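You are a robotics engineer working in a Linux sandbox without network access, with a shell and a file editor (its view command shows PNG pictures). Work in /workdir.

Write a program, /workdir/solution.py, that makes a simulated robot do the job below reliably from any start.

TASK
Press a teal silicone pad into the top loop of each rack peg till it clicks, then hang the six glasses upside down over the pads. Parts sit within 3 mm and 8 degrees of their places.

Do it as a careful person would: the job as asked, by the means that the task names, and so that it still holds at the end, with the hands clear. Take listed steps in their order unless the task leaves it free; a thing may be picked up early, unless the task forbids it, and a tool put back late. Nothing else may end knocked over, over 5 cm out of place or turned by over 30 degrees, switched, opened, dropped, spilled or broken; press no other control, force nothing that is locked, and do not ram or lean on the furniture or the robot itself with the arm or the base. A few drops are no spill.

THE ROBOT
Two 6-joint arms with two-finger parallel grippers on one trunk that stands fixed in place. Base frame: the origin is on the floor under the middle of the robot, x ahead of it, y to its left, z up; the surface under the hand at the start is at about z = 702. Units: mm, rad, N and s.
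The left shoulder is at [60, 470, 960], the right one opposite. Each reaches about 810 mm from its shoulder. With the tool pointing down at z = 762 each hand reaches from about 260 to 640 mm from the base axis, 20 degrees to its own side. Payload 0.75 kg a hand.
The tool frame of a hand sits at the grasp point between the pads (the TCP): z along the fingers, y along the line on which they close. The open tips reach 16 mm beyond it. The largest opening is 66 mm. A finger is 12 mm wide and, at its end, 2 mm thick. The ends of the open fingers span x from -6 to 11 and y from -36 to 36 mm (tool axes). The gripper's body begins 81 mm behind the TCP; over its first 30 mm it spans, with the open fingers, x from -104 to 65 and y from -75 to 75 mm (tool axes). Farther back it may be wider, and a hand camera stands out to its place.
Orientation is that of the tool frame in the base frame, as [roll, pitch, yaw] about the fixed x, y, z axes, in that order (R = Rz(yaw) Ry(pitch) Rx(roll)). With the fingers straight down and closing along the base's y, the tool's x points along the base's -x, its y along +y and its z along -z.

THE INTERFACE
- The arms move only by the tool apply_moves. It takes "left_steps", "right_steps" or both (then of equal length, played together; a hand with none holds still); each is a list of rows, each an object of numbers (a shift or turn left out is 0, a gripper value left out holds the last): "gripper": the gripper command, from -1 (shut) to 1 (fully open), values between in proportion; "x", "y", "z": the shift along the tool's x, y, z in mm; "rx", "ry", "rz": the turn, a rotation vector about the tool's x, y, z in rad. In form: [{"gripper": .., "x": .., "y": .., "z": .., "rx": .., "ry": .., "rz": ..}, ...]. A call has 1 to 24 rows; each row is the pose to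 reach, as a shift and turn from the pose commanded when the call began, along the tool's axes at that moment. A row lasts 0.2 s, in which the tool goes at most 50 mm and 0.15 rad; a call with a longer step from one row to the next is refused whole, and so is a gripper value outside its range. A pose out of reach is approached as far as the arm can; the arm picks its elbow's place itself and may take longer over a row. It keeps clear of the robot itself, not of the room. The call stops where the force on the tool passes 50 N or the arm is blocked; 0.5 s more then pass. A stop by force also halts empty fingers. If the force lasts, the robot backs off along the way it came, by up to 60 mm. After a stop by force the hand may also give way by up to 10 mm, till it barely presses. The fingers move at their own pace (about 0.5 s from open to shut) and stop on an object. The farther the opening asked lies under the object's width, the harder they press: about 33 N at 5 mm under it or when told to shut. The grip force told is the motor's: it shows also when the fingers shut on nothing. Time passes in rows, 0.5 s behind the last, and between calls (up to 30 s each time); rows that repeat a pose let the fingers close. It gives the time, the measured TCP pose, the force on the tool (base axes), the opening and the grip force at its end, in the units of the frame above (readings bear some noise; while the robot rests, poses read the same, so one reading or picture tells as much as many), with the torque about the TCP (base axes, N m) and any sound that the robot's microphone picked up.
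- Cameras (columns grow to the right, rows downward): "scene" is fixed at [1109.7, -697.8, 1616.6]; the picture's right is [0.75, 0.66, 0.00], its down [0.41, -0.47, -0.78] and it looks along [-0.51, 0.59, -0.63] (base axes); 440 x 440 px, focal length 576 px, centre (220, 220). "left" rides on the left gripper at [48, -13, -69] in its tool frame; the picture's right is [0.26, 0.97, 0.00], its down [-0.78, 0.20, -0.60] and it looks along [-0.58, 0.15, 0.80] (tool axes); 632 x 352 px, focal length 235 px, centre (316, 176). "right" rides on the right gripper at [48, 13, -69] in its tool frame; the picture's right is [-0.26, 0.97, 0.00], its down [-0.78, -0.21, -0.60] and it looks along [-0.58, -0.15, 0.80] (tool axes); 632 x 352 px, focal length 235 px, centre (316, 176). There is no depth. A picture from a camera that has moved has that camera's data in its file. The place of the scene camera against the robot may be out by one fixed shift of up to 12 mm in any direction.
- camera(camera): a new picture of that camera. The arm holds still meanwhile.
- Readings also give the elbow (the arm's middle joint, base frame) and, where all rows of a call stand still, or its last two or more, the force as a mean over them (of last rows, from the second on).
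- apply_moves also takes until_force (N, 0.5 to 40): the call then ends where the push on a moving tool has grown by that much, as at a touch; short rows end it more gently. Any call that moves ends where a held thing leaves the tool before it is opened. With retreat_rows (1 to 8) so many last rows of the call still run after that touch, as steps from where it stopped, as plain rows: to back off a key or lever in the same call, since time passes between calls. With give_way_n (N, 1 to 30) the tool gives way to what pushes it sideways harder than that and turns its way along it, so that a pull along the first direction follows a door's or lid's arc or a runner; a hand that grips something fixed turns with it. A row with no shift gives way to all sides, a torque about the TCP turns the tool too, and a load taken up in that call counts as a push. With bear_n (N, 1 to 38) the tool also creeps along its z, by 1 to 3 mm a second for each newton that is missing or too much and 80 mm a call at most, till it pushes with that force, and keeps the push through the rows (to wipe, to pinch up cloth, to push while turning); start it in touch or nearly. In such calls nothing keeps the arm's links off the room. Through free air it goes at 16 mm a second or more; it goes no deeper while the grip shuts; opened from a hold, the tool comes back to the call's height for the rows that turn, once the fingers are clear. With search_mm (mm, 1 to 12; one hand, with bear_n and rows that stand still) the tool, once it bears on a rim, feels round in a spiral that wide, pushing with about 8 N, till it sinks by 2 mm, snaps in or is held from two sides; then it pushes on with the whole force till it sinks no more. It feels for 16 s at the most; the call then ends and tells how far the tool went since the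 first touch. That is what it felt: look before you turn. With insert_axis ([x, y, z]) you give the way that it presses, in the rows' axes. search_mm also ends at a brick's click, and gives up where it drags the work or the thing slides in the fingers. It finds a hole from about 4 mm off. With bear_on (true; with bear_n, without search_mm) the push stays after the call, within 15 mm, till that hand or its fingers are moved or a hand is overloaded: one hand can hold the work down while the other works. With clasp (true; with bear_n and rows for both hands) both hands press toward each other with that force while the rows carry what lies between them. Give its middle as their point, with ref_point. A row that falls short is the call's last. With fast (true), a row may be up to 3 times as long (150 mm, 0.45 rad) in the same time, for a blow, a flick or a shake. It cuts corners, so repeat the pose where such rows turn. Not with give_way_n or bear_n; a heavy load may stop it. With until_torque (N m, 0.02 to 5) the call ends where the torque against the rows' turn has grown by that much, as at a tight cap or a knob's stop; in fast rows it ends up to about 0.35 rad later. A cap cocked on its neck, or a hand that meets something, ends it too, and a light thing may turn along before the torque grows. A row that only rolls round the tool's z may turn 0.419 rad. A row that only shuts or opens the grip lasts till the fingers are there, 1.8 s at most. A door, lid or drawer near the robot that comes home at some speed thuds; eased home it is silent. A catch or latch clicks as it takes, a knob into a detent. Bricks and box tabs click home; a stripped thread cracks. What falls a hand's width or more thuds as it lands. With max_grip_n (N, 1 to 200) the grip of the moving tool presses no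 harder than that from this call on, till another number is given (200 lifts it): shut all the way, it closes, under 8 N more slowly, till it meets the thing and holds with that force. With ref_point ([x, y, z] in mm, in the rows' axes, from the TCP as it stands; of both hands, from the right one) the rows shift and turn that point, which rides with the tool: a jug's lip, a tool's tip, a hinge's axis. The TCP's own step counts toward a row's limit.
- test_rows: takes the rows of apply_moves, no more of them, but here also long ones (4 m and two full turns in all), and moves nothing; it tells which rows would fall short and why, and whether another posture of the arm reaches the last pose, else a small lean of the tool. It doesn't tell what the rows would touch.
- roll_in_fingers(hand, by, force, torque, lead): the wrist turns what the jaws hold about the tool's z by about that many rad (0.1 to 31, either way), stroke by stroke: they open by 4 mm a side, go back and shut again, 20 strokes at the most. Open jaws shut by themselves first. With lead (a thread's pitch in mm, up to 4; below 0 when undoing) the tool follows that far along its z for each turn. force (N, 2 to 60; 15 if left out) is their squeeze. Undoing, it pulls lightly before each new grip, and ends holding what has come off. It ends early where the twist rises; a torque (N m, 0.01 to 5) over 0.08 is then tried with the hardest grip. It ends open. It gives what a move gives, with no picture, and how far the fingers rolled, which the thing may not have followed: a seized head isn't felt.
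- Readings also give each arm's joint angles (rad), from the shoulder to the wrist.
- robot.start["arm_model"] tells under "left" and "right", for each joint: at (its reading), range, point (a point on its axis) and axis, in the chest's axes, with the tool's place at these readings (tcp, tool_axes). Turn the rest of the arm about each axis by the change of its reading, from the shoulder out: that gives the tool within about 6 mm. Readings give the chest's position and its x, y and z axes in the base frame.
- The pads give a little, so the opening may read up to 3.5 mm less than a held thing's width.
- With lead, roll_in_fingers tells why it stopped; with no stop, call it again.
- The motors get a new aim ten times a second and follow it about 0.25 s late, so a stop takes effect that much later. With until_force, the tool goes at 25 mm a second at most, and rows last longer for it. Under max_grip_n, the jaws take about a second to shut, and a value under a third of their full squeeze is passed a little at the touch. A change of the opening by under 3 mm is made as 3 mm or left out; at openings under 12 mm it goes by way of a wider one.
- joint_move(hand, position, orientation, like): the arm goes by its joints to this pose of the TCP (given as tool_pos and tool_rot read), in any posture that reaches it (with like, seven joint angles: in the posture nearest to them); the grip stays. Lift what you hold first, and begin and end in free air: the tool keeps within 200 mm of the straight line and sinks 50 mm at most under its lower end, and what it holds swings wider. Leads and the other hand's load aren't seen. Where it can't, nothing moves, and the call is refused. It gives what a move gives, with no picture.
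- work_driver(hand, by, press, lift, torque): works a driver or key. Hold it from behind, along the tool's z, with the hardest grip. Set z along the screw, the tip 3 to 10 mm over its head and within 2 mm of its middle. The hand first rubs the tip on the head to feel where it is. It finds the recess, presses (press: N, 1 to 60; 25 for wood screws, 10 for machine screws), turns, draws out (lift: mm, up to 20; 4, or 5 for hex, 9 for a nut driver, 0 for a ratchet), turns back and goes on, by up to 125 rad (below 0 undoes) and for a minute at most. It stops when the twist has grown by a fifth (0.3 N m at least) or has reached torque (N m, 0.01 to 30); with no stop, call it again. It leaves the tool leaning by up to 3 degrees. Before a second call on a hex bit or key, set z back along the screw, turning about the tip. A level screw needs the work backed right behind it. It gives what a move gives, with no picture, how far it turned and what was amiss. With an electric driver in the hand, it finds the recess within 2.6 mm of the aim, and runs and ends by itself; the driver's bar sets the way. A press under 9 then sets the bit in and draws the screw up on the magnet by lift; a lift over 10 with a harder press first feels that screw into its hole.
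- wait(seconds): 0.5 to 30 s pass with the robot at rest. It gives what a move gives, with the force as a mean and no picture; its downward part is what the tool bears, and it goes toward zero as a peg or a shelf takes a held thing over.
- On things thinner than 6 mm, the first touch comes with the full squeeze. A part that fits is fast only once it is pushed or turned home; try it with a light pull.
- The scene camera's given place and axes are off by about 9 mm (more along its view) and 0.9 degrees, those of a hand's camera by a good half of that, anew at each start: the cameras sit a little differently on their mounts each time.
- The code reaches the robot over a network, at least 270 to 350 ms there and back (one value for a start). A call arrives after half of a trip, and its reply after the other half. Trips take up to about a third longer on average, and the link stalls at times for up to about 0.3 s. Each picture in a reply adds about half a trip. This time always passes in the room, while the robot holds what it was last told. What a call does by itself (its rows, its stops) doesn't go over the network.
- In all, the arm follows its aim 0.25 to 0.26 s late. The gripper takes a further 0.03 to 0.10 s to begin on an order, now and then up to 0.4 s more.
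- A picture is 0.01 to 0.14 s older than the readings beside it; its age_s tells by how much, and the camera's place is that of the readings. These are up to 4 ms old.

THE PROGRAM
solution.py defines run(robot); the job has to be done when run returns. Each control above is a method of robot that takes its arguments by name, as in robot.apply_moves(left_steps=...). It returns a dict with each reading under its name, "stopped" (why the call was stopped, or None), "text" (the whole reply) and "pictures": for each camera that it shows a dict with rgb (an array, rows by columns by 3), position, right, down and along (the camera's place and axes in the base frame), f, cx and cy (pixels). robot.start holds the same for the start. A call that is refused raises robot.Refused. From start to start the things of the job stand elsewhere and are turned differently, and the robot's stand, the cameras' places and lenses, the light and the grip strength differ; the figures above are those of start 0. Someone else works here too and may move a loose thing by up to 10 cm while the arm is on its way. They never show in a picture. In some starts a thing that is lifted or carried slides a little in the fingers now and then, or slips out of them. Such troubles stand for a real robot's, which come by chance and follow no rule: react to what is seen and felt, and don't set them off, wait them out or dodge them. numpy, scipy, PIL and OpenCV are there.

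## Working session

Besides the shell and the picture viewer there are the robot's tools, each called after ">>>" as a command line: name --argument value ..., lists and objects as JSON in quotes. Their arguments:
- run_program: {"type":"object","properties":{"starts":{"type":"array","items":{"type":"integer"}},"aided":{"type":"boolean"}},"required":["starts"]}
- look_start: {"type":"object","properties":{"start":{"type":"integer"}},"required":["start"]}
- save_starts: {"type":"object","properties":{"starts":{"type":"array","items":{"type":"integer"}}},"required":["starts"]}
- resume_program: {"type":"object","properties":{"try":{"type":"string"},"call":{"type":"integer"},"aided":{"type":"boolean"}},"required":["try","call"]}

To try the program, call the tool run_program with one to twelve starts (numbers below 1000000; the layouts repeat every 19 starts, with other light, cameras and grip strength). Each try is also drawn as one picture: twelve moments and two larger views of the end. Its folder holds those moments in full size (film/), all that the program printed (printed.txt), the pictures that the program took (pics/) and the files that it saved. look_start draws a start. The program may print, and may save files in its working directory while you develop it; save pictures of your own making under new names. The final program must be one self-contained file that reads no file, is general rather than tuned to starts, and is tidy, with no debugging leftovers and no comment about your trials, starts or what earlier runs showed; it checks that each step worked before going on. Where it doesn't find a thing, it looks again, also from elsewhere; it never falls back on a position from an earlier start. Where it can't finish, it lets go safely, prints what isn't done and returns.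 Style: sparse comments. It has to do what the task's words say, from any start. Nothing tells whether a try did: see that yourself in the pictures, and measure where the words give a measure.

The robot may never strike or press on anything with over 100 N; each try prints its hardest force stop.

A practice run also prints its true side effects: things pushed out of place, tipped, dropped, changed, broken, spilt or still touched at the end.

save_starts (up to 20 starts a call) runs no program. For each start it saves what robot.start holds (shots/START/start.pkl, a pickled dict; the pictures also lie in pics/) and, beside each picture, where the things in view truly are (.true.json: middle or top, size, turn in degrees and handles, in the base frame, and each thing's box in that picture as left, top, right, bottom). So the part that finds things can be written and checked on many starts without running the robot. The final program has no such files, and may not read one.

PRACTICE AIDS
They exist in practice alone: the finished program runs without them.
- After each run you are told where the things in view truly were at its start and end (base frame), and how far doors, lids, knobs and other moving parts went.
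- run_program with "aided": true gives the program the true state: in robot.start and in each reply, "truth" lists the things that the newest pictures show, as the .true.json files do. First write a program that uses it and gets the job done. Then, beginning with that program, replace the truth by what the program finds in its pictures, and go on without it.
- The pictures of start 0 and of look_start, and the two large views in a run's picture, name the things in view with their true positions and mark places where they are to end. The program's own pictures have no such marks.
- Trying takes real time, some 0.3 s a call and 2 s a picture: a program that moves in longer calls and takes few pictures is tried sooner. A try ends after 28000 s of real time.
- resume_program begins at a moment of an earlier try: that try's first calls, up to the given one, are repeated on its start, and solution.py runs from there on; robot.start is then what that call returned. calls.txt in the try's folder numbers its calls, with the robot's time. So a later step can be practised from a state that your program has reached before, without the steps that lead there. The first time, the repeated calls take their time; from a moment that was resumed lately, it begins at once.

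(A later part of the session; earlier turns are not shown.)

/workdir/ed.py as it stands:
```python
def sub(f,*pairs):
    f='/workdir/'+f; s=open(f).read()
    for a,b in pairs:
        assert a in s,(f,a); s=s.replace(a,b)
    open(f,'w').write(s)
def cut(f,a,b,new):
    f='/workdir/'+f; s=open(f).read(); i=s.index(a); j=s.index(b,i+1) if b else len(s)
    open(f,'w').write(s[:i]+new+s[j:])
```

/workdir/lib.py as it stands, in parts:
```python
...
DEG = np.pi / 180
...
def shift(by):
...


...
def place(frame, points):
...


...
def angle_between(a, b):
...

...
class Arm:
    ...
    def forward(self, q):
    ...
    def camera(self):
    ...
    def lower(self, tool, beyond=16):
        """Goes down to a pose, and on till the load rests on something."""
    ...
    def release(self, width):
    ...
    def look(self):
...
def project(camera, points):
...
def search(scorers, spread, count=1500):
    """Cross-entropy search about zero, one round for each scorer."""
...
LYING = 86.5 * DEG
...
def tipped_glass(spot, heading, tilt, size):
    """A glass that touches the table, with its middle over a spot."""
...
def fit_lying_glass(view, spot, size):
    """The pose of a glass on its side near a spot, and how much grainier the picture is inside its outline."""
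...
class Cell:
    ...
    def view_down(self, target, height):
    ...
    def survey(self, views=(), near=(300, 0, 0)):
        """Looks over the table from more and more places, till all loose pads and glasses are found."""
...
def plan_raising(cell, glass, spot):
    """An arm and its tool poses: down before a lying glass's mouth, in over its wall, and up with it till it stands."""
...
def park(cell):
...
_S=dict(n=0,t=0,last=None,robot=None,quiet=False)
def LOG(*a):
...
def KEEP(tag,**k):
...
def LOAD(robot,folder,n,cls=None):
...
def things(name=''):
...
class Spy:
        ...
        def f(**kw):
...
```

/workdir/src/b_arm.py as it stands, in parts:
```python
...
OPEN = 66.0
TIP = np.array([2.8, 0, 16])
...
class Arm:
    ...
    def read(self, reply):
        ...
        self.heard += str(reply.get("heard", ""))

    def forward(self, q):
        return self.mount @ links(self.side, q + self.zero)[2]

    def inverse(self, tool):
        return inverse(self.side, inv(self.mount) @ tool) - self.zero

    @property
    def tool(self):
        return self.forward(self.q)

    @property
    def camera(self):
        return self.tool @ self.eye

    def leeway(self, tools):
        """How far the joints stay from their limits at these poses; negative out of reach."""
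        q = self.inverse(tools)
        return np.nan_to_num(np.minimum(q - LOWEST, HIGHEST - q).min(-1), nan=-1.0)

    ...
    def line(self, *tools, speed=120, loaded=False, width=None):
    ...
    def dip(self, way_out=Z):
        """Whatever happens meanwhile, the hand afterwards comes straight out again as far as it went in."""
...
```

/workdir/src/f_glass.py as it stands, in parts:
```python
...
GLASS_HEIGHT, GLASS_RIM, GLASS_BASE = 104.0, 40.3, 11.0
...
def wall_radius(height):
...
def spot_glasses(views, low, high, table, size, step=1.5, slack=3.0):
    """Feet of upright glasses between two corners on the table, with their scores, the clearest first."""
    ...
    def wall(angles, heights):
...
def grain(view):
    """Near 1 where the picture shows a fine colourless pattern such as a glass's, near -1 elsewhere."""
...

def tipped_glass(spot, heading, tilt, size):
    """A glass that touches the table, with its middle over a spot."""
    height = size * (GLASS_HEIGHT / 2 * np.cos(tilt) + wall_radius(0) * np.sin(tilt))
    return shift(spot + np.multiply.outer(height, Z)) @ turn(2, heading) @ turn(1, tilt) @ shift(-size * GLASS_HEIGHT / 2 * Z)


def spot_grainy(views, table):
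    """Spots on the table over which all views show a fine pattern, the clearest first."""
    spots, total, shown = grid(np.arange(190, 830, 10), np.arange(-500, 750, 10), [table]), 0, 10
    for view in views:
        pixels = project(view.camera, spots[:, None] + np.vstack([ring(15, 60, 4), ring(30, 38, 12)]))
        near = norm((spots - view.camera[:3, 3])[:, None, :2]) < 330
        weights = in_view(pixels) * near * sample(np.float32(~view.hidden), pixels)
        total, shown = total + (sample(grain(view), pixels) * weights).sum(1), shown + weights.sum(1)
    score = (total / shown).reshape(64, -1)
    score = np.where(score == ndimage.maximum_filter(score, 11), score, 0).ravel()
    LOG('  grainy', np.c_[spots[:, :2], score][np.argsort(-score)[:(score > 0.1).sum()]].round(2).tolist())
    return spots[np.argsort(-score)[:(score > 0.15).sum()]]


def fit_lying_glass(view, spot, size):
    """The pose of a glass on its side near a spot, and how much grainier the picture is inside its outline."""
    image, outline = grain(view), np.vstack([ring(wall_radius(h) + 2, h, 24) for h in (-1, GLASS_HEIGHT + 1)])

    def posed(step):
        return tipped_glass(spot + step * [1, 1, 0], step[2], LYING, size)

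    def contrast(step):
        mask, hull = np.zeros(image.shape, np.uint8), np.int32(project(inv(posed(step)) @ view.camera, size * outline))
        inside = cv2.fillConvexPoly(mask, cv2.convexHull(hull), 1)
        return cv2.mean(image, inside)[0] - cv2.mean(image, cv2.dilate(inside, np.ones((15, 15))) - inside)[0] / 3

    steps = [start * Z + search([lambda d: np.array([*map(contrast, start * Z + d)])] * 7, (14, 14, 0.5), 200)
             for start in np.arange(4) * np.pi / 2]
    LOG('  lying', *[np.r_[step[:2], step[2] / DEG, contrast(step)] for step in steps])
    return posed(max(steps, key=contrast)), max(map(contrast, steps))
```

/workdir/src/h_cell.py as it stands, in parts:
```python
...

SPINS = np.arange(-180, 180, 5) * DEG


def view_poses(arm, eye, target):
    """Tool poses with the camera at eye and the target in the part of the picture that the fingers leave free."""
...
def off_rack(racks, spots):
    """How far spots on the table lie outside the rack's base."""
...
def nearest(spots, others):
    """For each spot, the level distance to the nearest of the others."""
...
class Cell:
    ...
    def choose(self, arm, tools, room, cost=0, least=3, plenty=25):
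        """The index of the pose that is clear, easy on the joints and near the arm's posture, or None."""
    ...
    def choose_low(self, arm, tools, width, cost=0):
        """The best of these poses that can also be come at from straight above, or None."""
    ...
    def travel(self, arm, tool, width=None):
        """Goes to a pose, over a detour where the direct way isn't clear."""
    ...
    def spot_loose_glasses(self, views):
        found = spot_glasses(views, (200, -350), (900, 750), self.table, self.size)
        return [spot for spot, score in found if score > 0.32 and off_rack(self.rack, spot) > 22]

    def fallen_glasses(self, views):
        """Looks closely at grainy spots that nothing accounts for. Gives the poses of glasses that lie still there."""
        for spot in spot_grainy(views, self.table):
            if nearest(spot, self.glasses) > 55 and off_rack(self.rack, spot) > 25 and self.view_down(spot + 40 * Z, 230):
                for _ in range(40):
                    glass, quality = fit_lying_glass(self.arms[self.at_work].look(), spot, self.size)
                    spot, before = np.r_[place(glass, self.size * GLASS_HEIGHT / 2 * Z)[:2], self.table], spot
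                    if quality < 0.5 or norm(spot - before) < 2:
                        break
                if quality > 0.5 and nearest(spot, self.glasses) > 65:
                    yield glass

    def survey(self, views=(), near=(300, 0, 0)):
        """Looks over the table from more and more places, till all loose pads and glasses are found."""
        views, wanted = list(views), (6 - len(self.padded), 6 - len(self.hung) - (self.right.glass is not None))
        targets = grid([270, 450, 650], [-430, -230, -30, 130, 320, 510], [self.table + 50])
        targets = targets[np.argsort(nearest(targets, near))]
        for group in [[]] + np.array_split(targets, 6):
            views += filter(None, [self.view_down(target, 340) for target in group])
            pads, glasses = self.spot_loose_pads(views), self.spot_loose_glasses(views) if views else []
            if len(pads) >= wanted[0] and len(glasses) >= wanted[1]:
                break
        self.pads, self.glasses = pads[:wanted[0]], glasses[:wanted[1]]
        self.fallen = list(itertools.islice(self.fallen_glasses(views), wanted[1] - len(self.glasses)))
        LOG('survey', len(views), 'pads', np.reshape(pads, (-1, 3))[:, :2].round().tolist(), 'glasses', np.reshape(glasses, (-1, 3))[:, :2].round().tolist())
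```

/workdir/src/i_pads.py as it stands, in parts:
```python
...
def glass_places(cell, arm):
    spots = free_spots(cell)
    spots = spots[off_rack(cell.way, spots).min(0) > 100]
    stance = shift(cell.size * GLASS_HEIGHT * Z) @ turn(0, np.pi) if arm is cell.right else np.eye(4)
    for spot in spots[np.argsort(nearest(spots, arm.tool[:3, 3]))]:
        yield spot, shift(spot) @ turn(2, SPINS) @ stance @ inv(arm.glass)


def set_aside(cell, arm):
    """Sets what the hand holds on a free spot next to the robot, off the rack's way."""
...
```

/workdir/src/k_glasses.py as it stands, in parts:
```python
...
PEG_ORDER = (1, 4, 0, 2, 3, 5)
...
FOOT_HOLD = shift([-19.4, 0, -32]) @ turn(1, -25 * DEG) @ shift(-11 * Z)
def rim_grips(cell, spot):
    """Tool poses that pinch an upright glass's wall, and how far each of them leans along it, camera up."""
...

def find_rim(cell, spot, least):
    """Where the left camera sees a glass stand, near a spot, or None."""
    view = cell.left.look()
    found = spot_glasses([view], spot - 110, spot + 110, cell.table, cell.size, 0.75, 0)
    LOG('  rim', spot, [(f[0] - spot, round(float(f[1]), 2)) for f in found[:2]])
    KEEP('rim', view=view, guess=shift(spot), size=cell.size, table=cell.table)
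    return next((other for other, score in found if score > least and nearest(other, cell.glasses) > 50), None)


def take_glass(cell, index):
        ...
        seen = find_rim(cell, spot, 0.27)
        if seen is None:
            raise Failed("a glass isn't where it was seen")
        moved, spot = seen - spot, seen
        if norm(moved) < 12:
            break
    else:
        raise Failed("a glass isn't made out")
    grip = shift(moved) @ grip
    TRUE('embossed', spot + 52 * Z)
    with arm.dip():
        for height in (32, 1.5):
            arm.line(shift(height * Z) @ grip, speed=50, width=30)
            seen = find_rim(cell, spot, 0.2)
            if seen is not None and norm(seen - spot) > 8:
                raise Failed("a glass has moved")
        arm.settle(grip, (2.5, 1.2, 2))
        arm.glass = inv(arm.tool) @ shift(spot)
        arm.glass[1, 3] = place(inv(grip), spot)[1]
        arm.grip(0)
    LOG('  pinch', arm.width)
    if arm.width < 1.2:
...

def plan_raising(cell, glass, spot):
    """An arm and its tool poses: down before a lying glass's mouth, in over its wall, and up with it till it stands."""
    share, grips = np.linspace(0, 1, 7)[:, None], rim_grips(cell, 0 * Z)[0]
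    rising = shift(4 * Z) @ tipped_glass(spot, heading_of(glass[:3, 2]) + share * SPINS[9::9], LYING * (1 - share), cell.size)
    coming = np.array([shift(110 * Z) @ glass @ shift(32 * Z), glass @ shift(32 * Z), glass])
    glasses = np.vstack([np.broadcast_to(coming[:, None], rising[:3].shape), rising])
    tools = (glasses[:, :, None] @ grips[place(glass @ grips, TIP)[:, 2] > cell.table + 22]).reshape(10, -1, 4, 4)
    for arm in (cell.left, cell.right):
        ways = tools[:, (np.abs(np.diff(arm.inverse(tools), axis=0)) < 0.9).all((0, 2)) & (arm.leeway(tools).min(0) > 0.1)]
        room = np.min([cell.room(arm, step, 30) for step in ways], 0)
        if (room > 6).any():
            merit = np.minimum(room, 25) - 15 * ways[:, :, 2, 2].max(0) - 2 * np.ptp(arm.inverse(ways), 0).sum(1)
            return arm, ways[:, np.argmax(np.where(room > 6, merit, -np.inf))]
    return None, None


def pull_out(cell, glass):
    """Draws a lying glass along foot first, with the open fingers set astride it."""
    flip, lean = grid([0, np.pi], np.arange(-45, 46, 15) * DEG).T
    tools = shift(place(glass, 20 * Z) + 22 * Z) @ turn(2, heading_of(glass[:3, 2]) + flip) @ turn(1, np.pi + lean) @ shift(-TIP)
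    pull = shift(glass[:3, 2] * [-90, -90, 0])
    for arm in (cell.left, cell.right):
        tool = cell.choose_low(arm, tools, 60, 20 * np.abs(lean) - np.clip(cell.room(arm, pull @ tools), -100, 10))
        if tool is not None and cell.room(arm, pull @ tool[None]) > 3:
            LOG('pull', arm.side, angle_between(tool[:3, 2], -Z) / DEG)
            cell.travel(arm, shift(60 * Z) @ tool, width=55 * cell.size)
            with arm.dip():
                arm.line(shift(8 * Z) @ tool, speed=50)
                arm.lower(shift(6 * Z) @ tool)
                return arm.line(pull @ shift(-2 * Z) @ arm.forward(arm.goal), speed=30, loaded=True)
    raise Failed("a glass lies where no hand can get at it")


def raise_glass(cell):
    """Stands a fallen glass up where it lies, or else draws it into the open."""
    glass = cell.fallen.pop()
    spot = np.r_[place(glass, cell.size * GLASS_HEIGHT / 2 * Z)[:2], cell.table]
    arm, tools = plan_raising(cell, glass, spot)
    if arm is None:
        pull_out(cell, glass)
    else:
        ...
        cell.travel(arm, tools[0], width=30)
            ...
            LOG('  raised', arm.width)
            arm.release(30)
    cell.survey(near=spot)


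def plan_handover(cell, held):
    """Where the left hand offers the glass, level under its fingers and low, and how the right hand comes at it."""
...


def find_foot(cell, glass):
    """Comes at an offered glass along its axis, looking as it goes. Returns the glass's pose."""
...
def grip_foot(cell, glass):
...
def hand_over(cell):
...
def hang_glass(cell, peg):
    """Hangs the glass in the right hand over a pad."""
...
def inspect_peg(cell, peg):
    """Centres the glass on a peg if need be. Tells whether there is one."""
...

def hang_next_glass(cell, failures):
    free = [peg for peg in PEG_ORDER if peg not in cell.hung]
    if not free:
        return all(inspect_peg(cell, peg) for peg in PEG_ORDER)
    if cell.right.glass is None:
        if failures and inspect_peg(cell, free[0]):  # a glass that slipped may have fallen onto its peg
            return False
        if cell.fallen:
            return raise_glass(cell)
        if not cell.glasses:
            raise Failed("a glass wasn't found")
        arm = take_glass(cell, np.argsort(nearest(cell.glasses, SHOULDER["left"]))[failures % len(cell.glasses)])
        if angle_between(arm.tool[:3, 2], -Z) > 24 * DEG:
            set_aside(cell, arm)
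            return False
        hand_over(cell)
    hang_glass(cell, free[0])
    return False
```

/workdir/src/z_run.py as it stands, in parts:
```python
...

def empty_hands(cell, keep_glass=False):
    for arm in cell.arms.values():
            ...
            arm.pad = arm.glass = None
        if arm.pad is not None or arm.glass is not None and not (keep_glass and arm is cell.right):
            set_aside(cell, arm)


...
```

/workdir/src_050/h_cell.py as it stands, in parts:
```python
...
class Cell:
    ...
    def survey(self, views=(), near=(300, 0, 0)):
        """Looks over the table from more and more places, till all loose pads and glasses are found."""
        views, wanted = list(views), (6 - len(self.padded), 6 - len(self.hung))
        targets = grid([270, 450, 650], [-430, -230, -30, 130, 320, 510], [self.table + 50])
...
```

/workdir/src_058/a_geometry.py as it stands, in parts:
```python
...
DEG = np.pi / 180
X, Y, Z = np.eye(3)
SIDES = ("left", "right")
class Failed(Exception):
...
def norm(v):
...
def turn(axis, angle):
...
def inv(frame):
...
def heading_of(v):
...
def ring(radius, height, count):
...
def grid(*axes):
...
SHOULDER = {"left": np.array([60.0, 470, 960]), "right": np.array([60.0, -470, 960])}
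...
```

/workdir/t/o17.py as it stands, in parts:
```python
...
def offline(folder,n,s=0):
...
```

```bash
cd /workdir && ./L 065_start5 | cut -c1-230 | head -60
```

```text
/workdir/runs/065_start5
223 467 grainy [[690.0, 270.0, 0.82], [750.0, 260.0, 0.74], [340.0, 400.0, 0.7], [620.0, 390.0, 0.7], [450.0, 400.0, 0.7], [440.0, 290.0, 0.61], [260.0, 260.0, 0.57]]
227 475 lying [-58.19 5.04 -35.57 0.77] [-10.64 -3.23 80.22 0.79] [-42.2 -6.23 140.13 0.84] [-12.92 -9.59 241. 0.75]
228 475 lying [-7.61 5.92 -32.17 0.88] [-0.98 0.17 139.77 0.86] [4.23 18.03 181.4 0.85] [-7.57 5.86 327.76 0.88]
229 475 lying [-0.01 0.13 -32.2 0.87] [6.59 -6.03 139.97 0.84] [11.25 12.8 182.12 0.84] [-0.04 -0.04 327.76 0.87]
232 485 lying [-21.48 -5.26 -3.32 0.78] [-20.81 -3.8 169.67 0.85] [-22.05 -2.94 170.27 0.86] [-21.49 -5.27 356.83 0.78]
233 485 lying [0.58 -2.54 -3.57 0.77] [-0. -0.42 169.76 0.85] [-0.25 -0.72 170.12 0.85] [-1.68 -1.83 170.41 0.8 ]
236 492 lying [-23.12 3.29 -20.47 0.82] [-22.89 4.99 152.74 0.9 ] [-22.91 4.89 151.86 0.89] [-20.64 5.77 326.73 0.79]
237 492 lying [-0.02 -1.85 -20.53 0.83] [-0.66 0.2 152.15 0.91] [-0.68 0.56 152.75 0.91] [-0.27 -1.67 339.45 0.83]
237 492 survey 18 pads [[346.0, -329.0], [391.0, -143.0], [365.0, -173.0], [394.0, -536.0], [395.0, -246.0], [367.0, -231.0]] glasses [[614.0, 390.0], [336.0, 398.0], [44
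237 492 pull left 15.0
287 603 grainy [[690.0, 270.0, 0.83], [340.0, 400.0, 0.71], [440.0, 400.0, 0.7], [620.0, 380.0, 0.67], [440.0, 290.0, 0.56], [260.0, 260.0, 0.55]]
291 611 lying [-21.69 -4.79 -3.15 0.71] [-21.83 -2.92 169.47 0.81] [-22.9 -3.44 168.33 0.81] [-20.55 -5.27 356.87 0.7 ]
292 611 lying [1.28 -1.2 -3. 0.75] [-0.27 0.48 167.97 0.85] [0.18 -0.64 167.73 0.84] [1.25 -1.46 356.74 0.75]
295 618 lying [-21.96 4.03 -19.26 0.82] [-22.54 6.5 153.24 0.9 ] [-22.8 6.18 152.73 0.9 ] [-19.98 6.74 327.24 0.79]
296 618 lying [0.89 -1.96 -19.54 0.82] [-0.29 0.31 152.63 0.89] [0.56 -0.17 152.93 0.89] [0.9 -1.99 340.31 0.82]
296 618 survey 18 pads [[346.0, -329.0], [392.0, -536.0], [391.0, -145.0], [363.0, -175.0], [395.0, -247.0]] glasses [[616.0, 390.0], [448.0, 403.0], [336.0, 398.0], [684
297 618 [(335.0, 401.0, 0), (445.0, 406.0, 0), (235.0, 268.0, 87), (415.0, 289.0, 87), (613.0, 392.0, 0), (683.0, 274.0, 0)]
297 618 pull left 15.0
347 729 grainy [[690.0, 270.0, 0.83], [440.0, 400.0, 0.69], [340.0, 400.0, 0.68], [620.0, 390.0, 0.67], [270.0, 270.0, 0.58], [440.0, 280.0, 0.57]]
351 737 lying [-24.22 6.78 -20.81 0.77] [-26.36 8.83 150.47 0.87] [-26.13 8.03 149.92 0.86] [-22.86 9.44 325.95 0.72]
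352 737 lying [1.98 -2.13 -21.72 0.78] [0.58 -0.49 150.49 0.87] [0.62 -0.48 150.47 0.87] [1.73 -1.74 338.49 0.78]
355 744 lying [-22.47 5.03 -3.16 0.82] [-21.27 7.12 170.58 0.9 ] [-22.45 6.88 169.13 0.91] [-22.38 4.94 356.91 0.82]
356 744 lying [-0.48 -1.91 -3.1 0.81] [0.51 0.46 170.44 0.9 ] [0.39 0.36 171.16 0.9 ] [0.74 -2.43 356.57 0.81]
356 744 survey 18 pads [[346.0, -329.0], [388.0, -146.0], [389.0, -248.0], [363.0, -174.0], [394.0, -536.0]] glasses [[614.0, 390.0], [448.0, 403.0], [336.0, 398.0], [684
357 744 [(335.0, 401.0, 0), (445.0, 406.0, 0), (242.0, 282.0, 87), (415.0, 289.0, 87), (613.0, 392.0, 0), (683.0, 274.0, 0)]
357 744 pull left 0.0
404 848 grainy [[690.0, 270.0, 0.81], [340.0, 400.0, 0.72], [450.0, 400.0, 0.71], [620.0, 390.0, 0.69], [530.0, 260.0, 0.67], [270.0, 280.0, 0.62]]
408 857 lying [-29.21 12.97 -2.42 0.88] [-23.3 13.75 169.65 0.93] [-28.21 14.01 171.04 0.98] [-29.11 12.97 357.97 0.87]
409 857 lying [-0.99 -0.96 -2.37 0.86] [0.01 -0.07 170.88 0.96] [-0.19 0.13 171.12 0.97] [1.13 -1.69 529.49 0.92]
412 864 lying [-24.13 -2.74 -20. 0.74] [-24.91 -0.57 151.21 0.84] [-24.98 -0.68 151.15 0.84] [-22.56 0.75 325.02 0.71]
413 864 lying [0.74 -2.07 -20.22 0.76] [0.13 -0.04 151.2 0.85] [-0.02 0.53 151.57 0.85] [0.86 -2.16 339.8 0.76]
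413 864 survey 18 pads [[391.0, -141.0], [347.0, -328.0], [365.0, -173.0], [394.0, -537.0], [366.0, -230.0]] glasses [[448.0, 403.0], [336.0, 398.0], [614.0, 390.0], [684
414 864 [(335.0, 401.0, 0), (445.0, 406.0, 0), (242.0, 282.0, 87), (500.0, 276.0, 87), (613.0, 392.0, 0), (683.0, 274.0, 0)]
414 864 pull left 0.0
423 890 ! stopped in row 4 (left hand): the held thing left the tool; the commanded pose is now the measured one None
423 890 x the left arm was stopped in row 4 (left hand): the held thing left the tool; the commanded pose is now the measured one
426 897 find [44, 151, 155, 52]
426 897 true glass rack [573.0, 38.0, 823.0] est-true [1.1 0.34 -0.59] tilt 0 yaw -74.0
468 983 grainy [[690.0, 270.0, 0.83], [450.0, 400.0, 0.71], [350.0, 230.0, 0.71], [340.0, 400.0, 0.71], [620.0, 390.0, 0.69], [530.0, 260.0, 0.68]]
472 991 lying [-27.24 6.03 -23.92 0.84] [-25.21 5.21 147.41 0.87] [-28.14 7.88 150.5 0.92] [-24.97 8.07 324.37 0.82]
473 991 lying [0.82 -1.9 -24. 0.83] [-0.36 -0.27 150.02 0.92] [-0.16 0.02 150.34 0.92] [0.78 -1.59 336.24 0.83]
476 998 lying [-30.01 12.62 -2.69 0.88] [-21.24 12.47 169.42 0.92] [-28.11 13.63 170.53 0.98] [-23.84 11.36 168.3 0.9 ]
477 998 lying [-1.9 -1.01 -2.66 0.89] [4.12 -0.51 171.37 0.94] [-0.32 0.72 171.03 0.99] [-1.42 0.09 170.83 0.98]
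477 998 survey 18 pads [[347.0, -328.0], [388.0, -145.0], [365.0, -172.0], [395.0, -536.0], [395.0, -247.0]] glasses [[616.0, 390.0], [448.0, 403.0], [684.0, 271.0], [336
478 998 [(335.0, 401.0, 0), (445.0, 406.0, 0), (319.0, 241.0, 87), (500.0, 276.0, 87), (613.0, 392.0, 0), (683.0, 274.0, 0)]
478 998 pull left 15.0
522 1097 grainy [[690.0, 270.0, 0.82], [340.0, 400.0, 0.72], [350.0, 230.0, 0.71], [530.0, 280.0, 0.69], [450.0, 400.0, 0.68], [620.0, 390.0, 0.66]]
526 1105 lying [-27.14 5.63 -22.94 0.8 ] [-28.33 6.86 149.63 0.87] [-27.74 7.68 150.98 0.87] [-24.6 7.99 324.56 0.77]
527 1105 lying [1.25 -1.2 -22.92 0.82] [-0.4 0.89 150.13 0.89] [-0.42 0.86 150.13 0.89] [3.32 1.11 325.73 0.8 ]
530 1112 lying [-29.08 -7.68 -2.32 0.85] [-26.16 -5.83 169.82 0.92] [-28.08 -5.93 169.88 0.94] [-28.56 -3.69 346.04 0.81]
531 1112 lying [-0.99 -1.64 -2.22 0.84] [-1.51 -0.04 171.16 0.9 ] [-0.13 -0.15 169.93 0.94] [-2.14 -1.59 356.92 0.84]
531 1112 survey 18 pads [[347.0, -328.0], [390.0, -146.0], [396.0, -536.0], [365.0, -228.0], [362.0, -175.0]] glasses [[614.0, 390.0], [448.0, 403.0], [336.0, 398.0], [68
532 1112 [(335.0, 401.0, 0), (445.0, 406.0, 0), (319.0, 241.0, 87), (500.0, 276.0, 87), (613.0, 392.0, 0), (683.0, 274.0, 0)]
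```

```bash
cd /workdir && cat > t/o32.py <<'EOF'
import sys,time; sys.path.insert(0,'/workdir/t')
from o22 import *
c=offline('058_start5',181); c.glasses=[np.array([*p,c.table]) for p in ((336,398),(446,403),(614,389),(684,271))]; c.pads=[]; c.at_work='left'
G=lambda x,y,h:(tipped_glass(np.array([x,y,c.table]),h*DEG,LYING,c.size),np.array([x,y,c.table]))
for a,b in (((416,286,170),(236,264,152)),((501,274,170),(321,238,150)),((321,238,150),(501,274,170)),((416,286,170),None),((321,238,150),None)):
    c.fallen=[G(*b)[0]] if b else []
    R=[]; old=c.room
    def room(*x,**k): R.append(old(*x,**k)); return R[-1]
    c.room=room; arm,T=plan_raising(c,*G(*a)); del c.room
    r=np.array(R[:10]); print(a,arm and arm.side,r.shape, r[:,np.argmax(r.min(0))].round(),r.max(1).round(), None if T is None else (angle_between(T[:,:3,2],-Z)/DEG).round())
EOF
python t/o32.py; sed -n '56,72p' runs/065_start5/calls.txt
```

```text
(416, 286, 170) None (10, 378) [47.  2. 15. 17. 23. 21. 35. 43. 48. 45.] [64.  2. 15. 17. 43. 55. 71. 66. 63. 61.] None
(501, 274, 170) None (10, 267) [54.  2. 10.  9. 21. 28. 34. 39. 27.  2.] [61. 12. 15. 17. 43. 49. 54. 56. 67. 65.] None
(321, 238, 150) None (10, 344) [54.  1.  5.  5. -3. 17. 26. 30. 37. -2.] [54.  1. 10. 13. 26. 54. 72. 78. 85. 77.] None
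(416, 286, 170) left (10, 378) [56. 19. 30. 31. 28. 31. 40. 47. 54. 45.] [66. 19. 30. 31. 56. 79. 72. 72. 67. 62.] [60. 60. 60. 60. 54. 49. 47. 49. 53. 60.]
(321, 238, 150) None (10, 344) [54.  1.  5.  5.  2. 14. 25. 36. 45. 45.] [54.  1. 10. 13. 26. 54. 73. 78. 85. 80.] None
56 119.5 s apply_moves
57 119.8 s camera
58 125.2 s apply_moves
59 129.3 s apply_moves
60 132.9 s apply_moves
61 133.2 s camera
62 136.0 s apply_moves
63 137.4 s apply_moves
64 138.9 s apply_moves
65 139.2 s camera
66 141.2 s apply_moves
67 143.8 s apply_moves
68 144.1 s camera
69 148.0 s apply_moves
70 149.8 s apply_moves
71 154.6 s wait
72 154.9 s camera
```

```bash
cd /workdir && python - <<'EOF'
from ed import *
sub('src/k_glasses.py',('''            arm.release(30)
    cell.survey(near=spot)
''','''            arm.release(30)
'''),('''        if cell.fallen:
            return raise_glass(cell)
''','''        if failures and cell.fallen and not cell.glasses:
            return raise_glass(cell)
'''),('''                arm.lower(shift(6 * Z) @ tool)
''','''                arm.lower(shift(6 * Z) @ tool)
                LOG('  astride', (arm.tool - tool)[:3, 3], (arm.forward(arm.goal) - tool)[:3, 3], arm.force, arm.width, arm.look() and 0)
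'''),('glass @ shift(32 * Z), glass @ shift(32 * Z)','glass @ shift(29 * Z), glass @ shift(29 * Z)'))
EOF
cat > t/e27.py <<'EOF'
def _run(robot):
    cell=LOAD(robot,'058_start5',181); W=_S['W']; cell.pads=[]
    for k in range(7):
        robot.camera(camera='scene'); T=things('emboss'); LOG([(*t['centre'][:2],t['tilt']) for t in T])
        cell.glasses=[np.r_[place(W,t['centre'])[:2],cell.table] for t in T if t['tilt']<30]; cell.fallen=[]
        for t in sorted(T,key=lambda t:t['centre'][0]):
            if t['tilt']>30:
                spot=np.r_[place(W,t['centre'])[:2],cell.table]; cell.fallen.append(fit_lying_glass(cell.view_down(spot+40*Z,230),spot,cell.size)[0])
        if not cell.fallen: break
        try: raise_glass(cell)
        except Failed as e: LOG('x',e)
    park(cell)
EOF
python build.py t/e27.py
```

```text
(no output)
```

>>> resume_program --try "058_start5" --call 181 --aided true

```text
start 5: the program ran to its end; ended at 567 s after 73 calls; force stops 0; side effects: glass was dropped, not set down; glass was dropped, not set down; glass was dropped, not set down; picture: runs/066_start5/film.png
truly, at the start (base frame, mm): embossed glass middle [338.0, 382.0, 760.0], turned -51.0 degrees; embossed glass middle [445.0, 406.0, 760.0], turned -40.0 degrees; embossed glass middle [374.0, 209.0, 760.0], turned -25.0 degrees; embossed glass middle [564.0, 245.0, 760.0], turned 26.0 degrees; embossed glass middle [613.0, 392.0, 760.0], turned 177.0 degrees; embossed glass middle [683.0, 274.0, 760.0], turned -176.0 degrees; silicone pad middle [438.0, -33.0, 716.0], turned 43.0 degrees; silicone pad middle [620.0, -156.0, 716.0], turned 8.0 degrees; silicone pad middle [318.0, -181.0, 716.0], turned -61.0 degrees; silicone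 pad middle [529.0, -166.0, 716.0], turned 99.0 degrees; silicone pad middle [589.0, -231.0, 716.0], turned 113.0 degrees; silicone pad middle [531.0, -259.0, 716.0], turned 123.0 degrees; glass rack middle [573.0, 38.0, 823.0], turned -74.0 degrees; drip tray middle [573.0, 38.0, 716.0], turned -74.0 degrees
truly, at the end (base frame, mm): embossed glass middle [335.0, 401.0, 760.0], turned -52.0 degrees; embossed glass middle [445.0, 406.0, 760.0], turned -40.0 degrees; embossed glass middle [409.0, 183.0, 760.0], turned -154.0 degrees; embossed glass middle [508.0, 267.0, 760.0], turned -77.0 degrees; embossed glass middle [613.0, 392.0, 760.0], turned 177.0 degrees; embossed glass middle [683.0, 274.0, 760.0], turned -176.0 degrees; silicone pad middle [353.0, -221.0, 716.0], turned 28.0 degrees; silicone pad middle [390.0, -143.0, 716.0], turned 67.0 degrees; silicone pad middle [395.0, -535.0, 716.0], turned -35.0 degrees; silicone pad middle [386.0, -240.0, 725.0], turned 147.0 degrees; silicone pad middle [363.0, -170.0, 716.0], turned 96.0 degrees; silicone pad middle [346.0, -326.0, 716.0], turned 135.0 degrees
```

```bash
cd /workdir && ./L 066_start5 | cut -c1-230 | head -60
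```

```text
/workdir/runs/066_start5
183 380 [(335.0, 401.0, 0), (445.0, 406.0, 0), (234.0, 269.0, 87), (415.0, 289.0, 87), (613.0, 392.0, 0), (683.0, 274.0, 0)]
185 384 lying [0.8 -1.39 -20.69 0.85] [1.96 0.35 151.73 0.91] [2.23 0.86 152.33 0.92] [1.03 -1.08 339.83 0.85]
187 389 lying [1.09 -0.77 -3.51 0.8 ] [1.15 0.68 168.78 0.9 ] [1.14 0.77 168.87 0.9 ] [1.06 -0.71 356.55 0.8 ]
187 389 pull left 0.0
194 405 astride [2.25 0.35 3. ] [0. -0. -1.] [0.6 0.2 4.2] 54.5 0
197 412 [(335.0, 401.0, 0), (445.0, 406.0, 0), (234.0, 268.0, 87), (499.0, 272.0, 87), (613.0, 392.0, 0), (683.0, 274.0, 0)]
199 416 lying [0.93 -1.64 -20.59 0.86] [1.49 0.44 152.63 0.94] [1.47 0.4 152.53 0.94] [2.34 2.53 325.43 0.86]
201 421 lying [0.34 -1.93 -2.91 0.85] [1.04 -0.13 169.75 0.99] [0.98 0.37 170.16 0.99] [0.91 3.79 173.29 0.88]
201 421 raise left [500.84 269.18 710.24] 170.16 [69.95 69.95 69.95 69.95 60.87 53.13 47.51 44.89 45.83 50.12]
208 453 raised 6.7
211 459 [(335.0, 401.0, 0), (445.0, 406.0, 0), (234.0, 267.0, 87), (508.0, 267.0, 0), (613.0, 392.0, 0), (683.0, 274.0, 0)]
213 462 lying [0.79 3.16 -34.97 0.96] [0.74 2.16 153.12 1.03] [0.48 1.88 152.76 1.03] [0.9 3.06 325. 0.96]
213 462 pull left 0.0
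221 480 astride [0.39 -0.54 2.18] [0. -0. -3.] [-3.4 3.2 24.3] 55.7 0
223 487 ! stopped in row 4 (left hand): the held thing left the tool; the commanded pose is now the measured one None
223 487 x the left arm was stopped in row 4 (left hand): the held thing left the tool; the commanded pose is now the measured one
224 487 [(335.0, 401.0, 0), (445.0, 406.0, 0), (312.0, 227.0, 87), (508.0, 267.0, 0), (613.0, 392.0, 0), (683.0, 274.0, 0)]
226 490 lying [-1.34 0.08 -22.09 0.9 ] [-0.41 2.09 153.09 1. ] [-0.58 2.27 153.12 1. ] [-0.33 3.72 323.92 0.89]
226 490 pull left 0.0
234 507 astride [2.35 -1.7 2.38] [0. -0. -3.] [-2.3 0.4 9.1] 55.1 0
237 514 [(335.0, 401.0, 0), (445.0, 406.0, 0), (390.0, 187.0, 87), (508.0, 267.0, 0), (613.0, 392.0, 0), (683.0, 274.0, 0)]
239 517 lying [0.36 2.24 -35.19 0.93] [-1.21 0.25 150.95 1.03] [-1.25 0.32 150.82 1.03] [0.57 2.27 324.9 0.93]
239 517 raise left [389.7 184. 710.24] 150.95 [60.47 60.47 60.47 60.47 53.54 48.83 47.1 48.67 53.24 60.08]
247 551 raised 4.3
250 556 [(335.0, 401.0, 0), (445.0, 406.0, 0), (409.0, 183.0, 0), (508.0, 267.0, 0), (613.0, 392.0, 0), (683.0, 274.0, 0)]
```

```bash
cd /workdir && python - <<'EOF'
from ed import *
cut('src/f_glass.py','def tipped_glass','def spot_grainy','''def tipped_glass(spot, heading, tilt, size):
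    """A glass that touches the table, with its middle over a spot."""
    half = size * GLASS_HEIGHT / 2
    middle = spot + np.multiply.outer(half * np.abs(np.cos(tilt)) + size * wall_radius(0) * np.sin(tilt), Z)
    return shift(middle) @ turn(2, heading) @ turn(1, tilt) @ shift(-half * Z)


''')
cut('src/f_glass.py','def fit_lying_glass',None,'''def fit_fallen_glass(view, spot, size):
    """Fits a glass on its side or upside down. Returns its spot, its pose and how well its outline holds the grain."""
    image, outline = grain(view), size * np.vstack([ring(wall_radius(h) + 2, h, 24) for h in (-1, GLASS_HEIGHT + 1)])

    def contrast(glass):
        hull = cv2.convexHull(np.int32(project(inv(glass) @ view.camera, outline)))
        inside = cv2.fillConvexPoly(np.zeros(image.shape, np.uint8), hull, 1)
        return cv2.mean(image, inside)[0] - cv2.mean(image, cv2.dilate(inside, np.ones((15, 15))) - inside)[0] / 3

    def fit(heading, tilt):
        def posed(steps):
            return tipped_glass(spot + steps * [1, 1, 0], heading + steps[..., 2], tilt, size)

        step = search([lambda steps: np.array([contrast(glass) for glass in posed(steps)])] * 7, (14, 14, 0.5), 200)
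        return spot + step * [1, 1, 0], posed(step), contrast(posed(step))

    fits = [fit(heading, LYING) for heading in SPINS[::18]] + [fit(0, np.pi)]
    LOG('  lying', *[np.r_[f[0][:2], heading_of(f[1][:3, 2]) / DEG, f[2]] for f in fits])
    return max(fits, key=lambda f: f[2])
''')
sub('src/h_cell.py',('''SPINS = np.arange(-180, 180, 5) * DEG


''',''),('''                    glass, quality = fit_lying_glass(self.arms[self.at_work].look(), spot, self.size)
                    spot, before = np.r_[place(glass, self.size * GLASS_HEIGHT / 2 * Z)[:2], self.table], spot
''','''                    before, view = spot, self.arms[self.at_work].look()
                    spot, glass, quality = fit_fallen_glass(view, spot, self.size)
'''),('(200, -350), (900, 750)','(200, -500), (900, 750)'),
('''6 - len(self.hung) - (self.right.glass is not None))''','''6 - len(self.hung))'''))
sub('src/a_geometry.py',('''X, Y, Z =''','''SPINS = np.arange(-180, 180, 5) * DEG
X, Y, Z ='''))
sub('src/b_arm.py',('''    def leeway(''','''    @property
    def holds_foot(self):
        return self.glass is not None and self.glass[2, 2] > 0

    def leeway('''))
sub('src/i_pads.py',('if arm is cell.right else np.eye(4)','if arm.holds_foot else np.eye(4)'),
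('''    for spot in spots[np.argsort(nearest(spots, arm.tool[:3, 3]))]:''','''    for spot in spots[np.argsort(nearest(spots, cell.left.tool[:3, 3]))]:'''))
sub('src/z_run.py',('not (keep_glass and arm is cell.right)','not (keep_glass and arm.holds_foot)'))
s=open('src/k_glasses.py').read()
i=s.index('def plan_raising'); j=s.index('def plan_handover'); s=s[:i]+s[j:]
i=s.index('def hang_next_glass'); s=s[:i].rstrip()+'\n'
open('src/k_glasses.py','w').write(s)
cut('src/k_glasses.py','def find_rim','    grip = shift(moved)','''def find_rim(cell, arm, spot, least):
    """Where a hand's camera sees a glass stand, near a spot, or None."""
    view = arm.look()
    found = spot_glasses([view], spot - 110, spot + 110, cell.table, cell.size, 0.75, 0)
    LOG('  rim', spot, [(f[0] - spot, round(float(f[1]), 2)) for f in found[:2]])
    KEEP('rim', view=view, guess=shift(spot), size=cell.size, table=cell.table)
    return next((other for other, score in found if score > least and nearest(other, cell.glasses) > 50), None)


def go_over_glass(cell, spot):
    """Brings a hand over a glass. Returns its arm and the tool pose that pinches the glass's wall."""
    tools, lean = rim_grips(cell, spot)
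    for arm in (cell.left, cell.right):
        grip = cell.choose_low(arm, tools, 30, 50 * lean)
        if grip is not None:
            LOG('glass', spot, arm.side, 'lean', angle_between(grip[:3, 2], -Z) / DEG)
            cell.travel(arm, shift(60 * Z) @ grip, width=OPEN)
            return arm, grip
    raise Failed("a glass stands where no hand can get at it")


def take_glass(cell, index):
    """Lifts a glass by its wall. Returns the arm that holds it."""
    spot = cell.glasses.pop(index)
    for _ in range(3):
        arm, grip = go_over_glass(cell, spot)
        seen = find_rim(cell, arm, spot, 0.27)
        if seen is None:
            raise Failed("a glass isn't where it was seen")
        moved, spot = seen - spot, seen
        if norm(moved) < 12:
            break
    else:
        raise Failed("a glass isn't made out")
''')
sub('src/k_glasses.py',('find_rim(cell, spot, 0.2)','find_rim(cell, arm, spot, 0.2)'))
open('src/l_fallen.py','w').write('''# ---- Glasses that have slipped and fallen

def plan_raising(cell, glass):
    """An arm and its tool poses: down before a lying glass's mouth, in over its wall, and up with it till it stands."""
    spot, share = np.r_[place(glass, GLASS_HEIGHT / 2 * Z)[:2], cell.table + 4], np.linspace(0, 1, 7)[:, None]
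    rising = tipped_glass(spot, heading_of(glass[:3, 2]) + share * SPINS[9::9], LYING * (1 - share), cell.size)
    coming = np.array([shift(110 * Z) @ glass @ shift(29 * Z), glass @ shift(29 * Z), glass])
    stages, grips = np.vstack([np.broadcast_to(coming[:, None], rising[:3].shape), rising]), rim_grips(cell, 0 * Z)[0]
    tools = (stages[:, :, None] @ grips[place(glass @ grips, TIP)[:, 2] > cell.table + 22]).reshape(10, -1, 4, 4)
    for arm in (cell.left, cell.right):
        steady = (np.abs(np.diff(arm.inverse(tools), axis=0)) < 0.9).all((0, 2))
        ways = tools[:, steady & (arm.leeway(tools).min(0) > 0.1)]
        room = np.min([cell.room(arm, stage, 30) for stage in ways], 0)
        if (room > 6).any():
            merit = np.minimum(room, 25) - 15 * ways[:, :, 2, 2].max(0) - 2 * np.ptp(arm.inverse(ways), 0).sum(1)
            return arm, ways[:, np.argmax(np.where(room > 6, merit, -np.inf))]
    return None


def raise_glass(cell, arm, tools):
    LOG('raise', arm.side, angle_between(tools[:, :3, 2], -Z) / DEG)
    cell.travel(arm, tools[0], width=30)
    with arm.dip():
        with suppress(Failed):
            arm.line(*tools[1:3], speed=45)
            if arm.grip(0) > 1.2:
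                arm.line(*tools[3:], speed=60)
                arm.lower(shift(-2 * Z) @ tools[-1])
            else:
                arm.line(tools[1], speed=45)
        LOG('  raised', arm.width)
        arm.release(30)


def pull_glass(cell, glass):
    """Draws a lying glass along foot first, with the open fingers set astride it."""
    flip, lean = grid([0, np.pi], np.arange(-45, 46, 15) * DEG).T
    top, pull = shift(place(glass, 20 * Z) + 22 * Z), shift(glass[:3, 2] * [-90, -90, 0])
    tools = top @ turn(2, heading_of(glass[:3, 2]) + flip) @ turn(1, np.pi + lean) @ shift(-TIP)
    for arm in (cell.left, cell.right):
        room = np.min([cell.room(arm, move @ tools, 60) for move in (shift(60 * Z), np.eye(4), pull)], 0)
        best = cell.choose(arm, tools, room, 100 * np.abs(lean))
        if best is not None and off_rack(cell.rack, (pull @ glass)[:3, 3]) > 30:
            LOG('pull', arm.side, lean[best] / DEG)
            cell.travel(arm, shift(60 * Z) @ tools[best], width=55 * cell.size)
            with arm.dip():
                arm.line(shift(8 * Z) @ tools[best], speed=50)
                arm.lower(shift(4 * Z) @ tools[best])
                return arm.line(pull @ shift(-3 * Z) @ arm.forward(arm.goal), speed=30, loaded=True)
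    raise Failed("a glass lies where no hand can get at it")


def take_upturned_glass(cell, glass):
    arm = cell.right
    tool = cell.choose_low(arm, glass @ turn(2, SPINS) @ inv(FOOT_HOLD), OPEN)
    if tool is None:
        raise Failed("a glass stands where no hand can get at it")
    cell.travel(arm, shift(100 * Z) @ tool, width=OPEN)
    with arm.dip():
        grip_foot(cell, find_foot(cell, tool @ FOOT_HOLD))


def retrieve_glass(cell, glass):
    """Takes a glass that is upside down; stands one up that lies on its side, or else draws it into the open."""
    if glass[2, 2] < -0.5:
        take_upturned_glass(cell, glass)
    elif plan := plan_raising(cell, glass):
        raise_glass(cell, *plan)
    else:
        pull_glass(cell, glass)
''')
sub('src/z_run.py',('''def empty_hands(''','''def hang_next_glass(cell, failures):
    free = [peg for peg in PEG_ORDER if peg not in cell.hung]
    if not free:
        return all(inspect_peg(cell, peg) for peg in PEG_ORDER)
    if cell.right.glass is None:
        if failures and inspect_peg(cell, free[0]):  # a glass that slipped may have fallen onto its peg
            return False
        fetch_glass(cell, failures)
    if cell.right.glass is not None:
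        hang_glass(cell, free[0])
    return False


def fetch_glass(cell, failures):
    """Gets a glass into the right hand, or else a step nearer to that."""
    if cell.glasses:
        arm = take_glass(cell, np.argsort(nearest(cell.glasses, SHOULDER["left"]))[failures % len(cell.glasses)])
        if arm is cell.left and angle_between(arm.tool[:3, 2], -Z) < 24 * DEG:
            hand_over(cell)
        else:
            set_aside(cell, arm)
    elif failures and cell.fallen:
        retrieve_glass(cell, cell.fallen.pop(failures % len(cell.fallen)))
    else:
        raise Failed("a glass wasn't found")


def empty_hands('''))
EOF
python build.py
```

```text
(no output)
```

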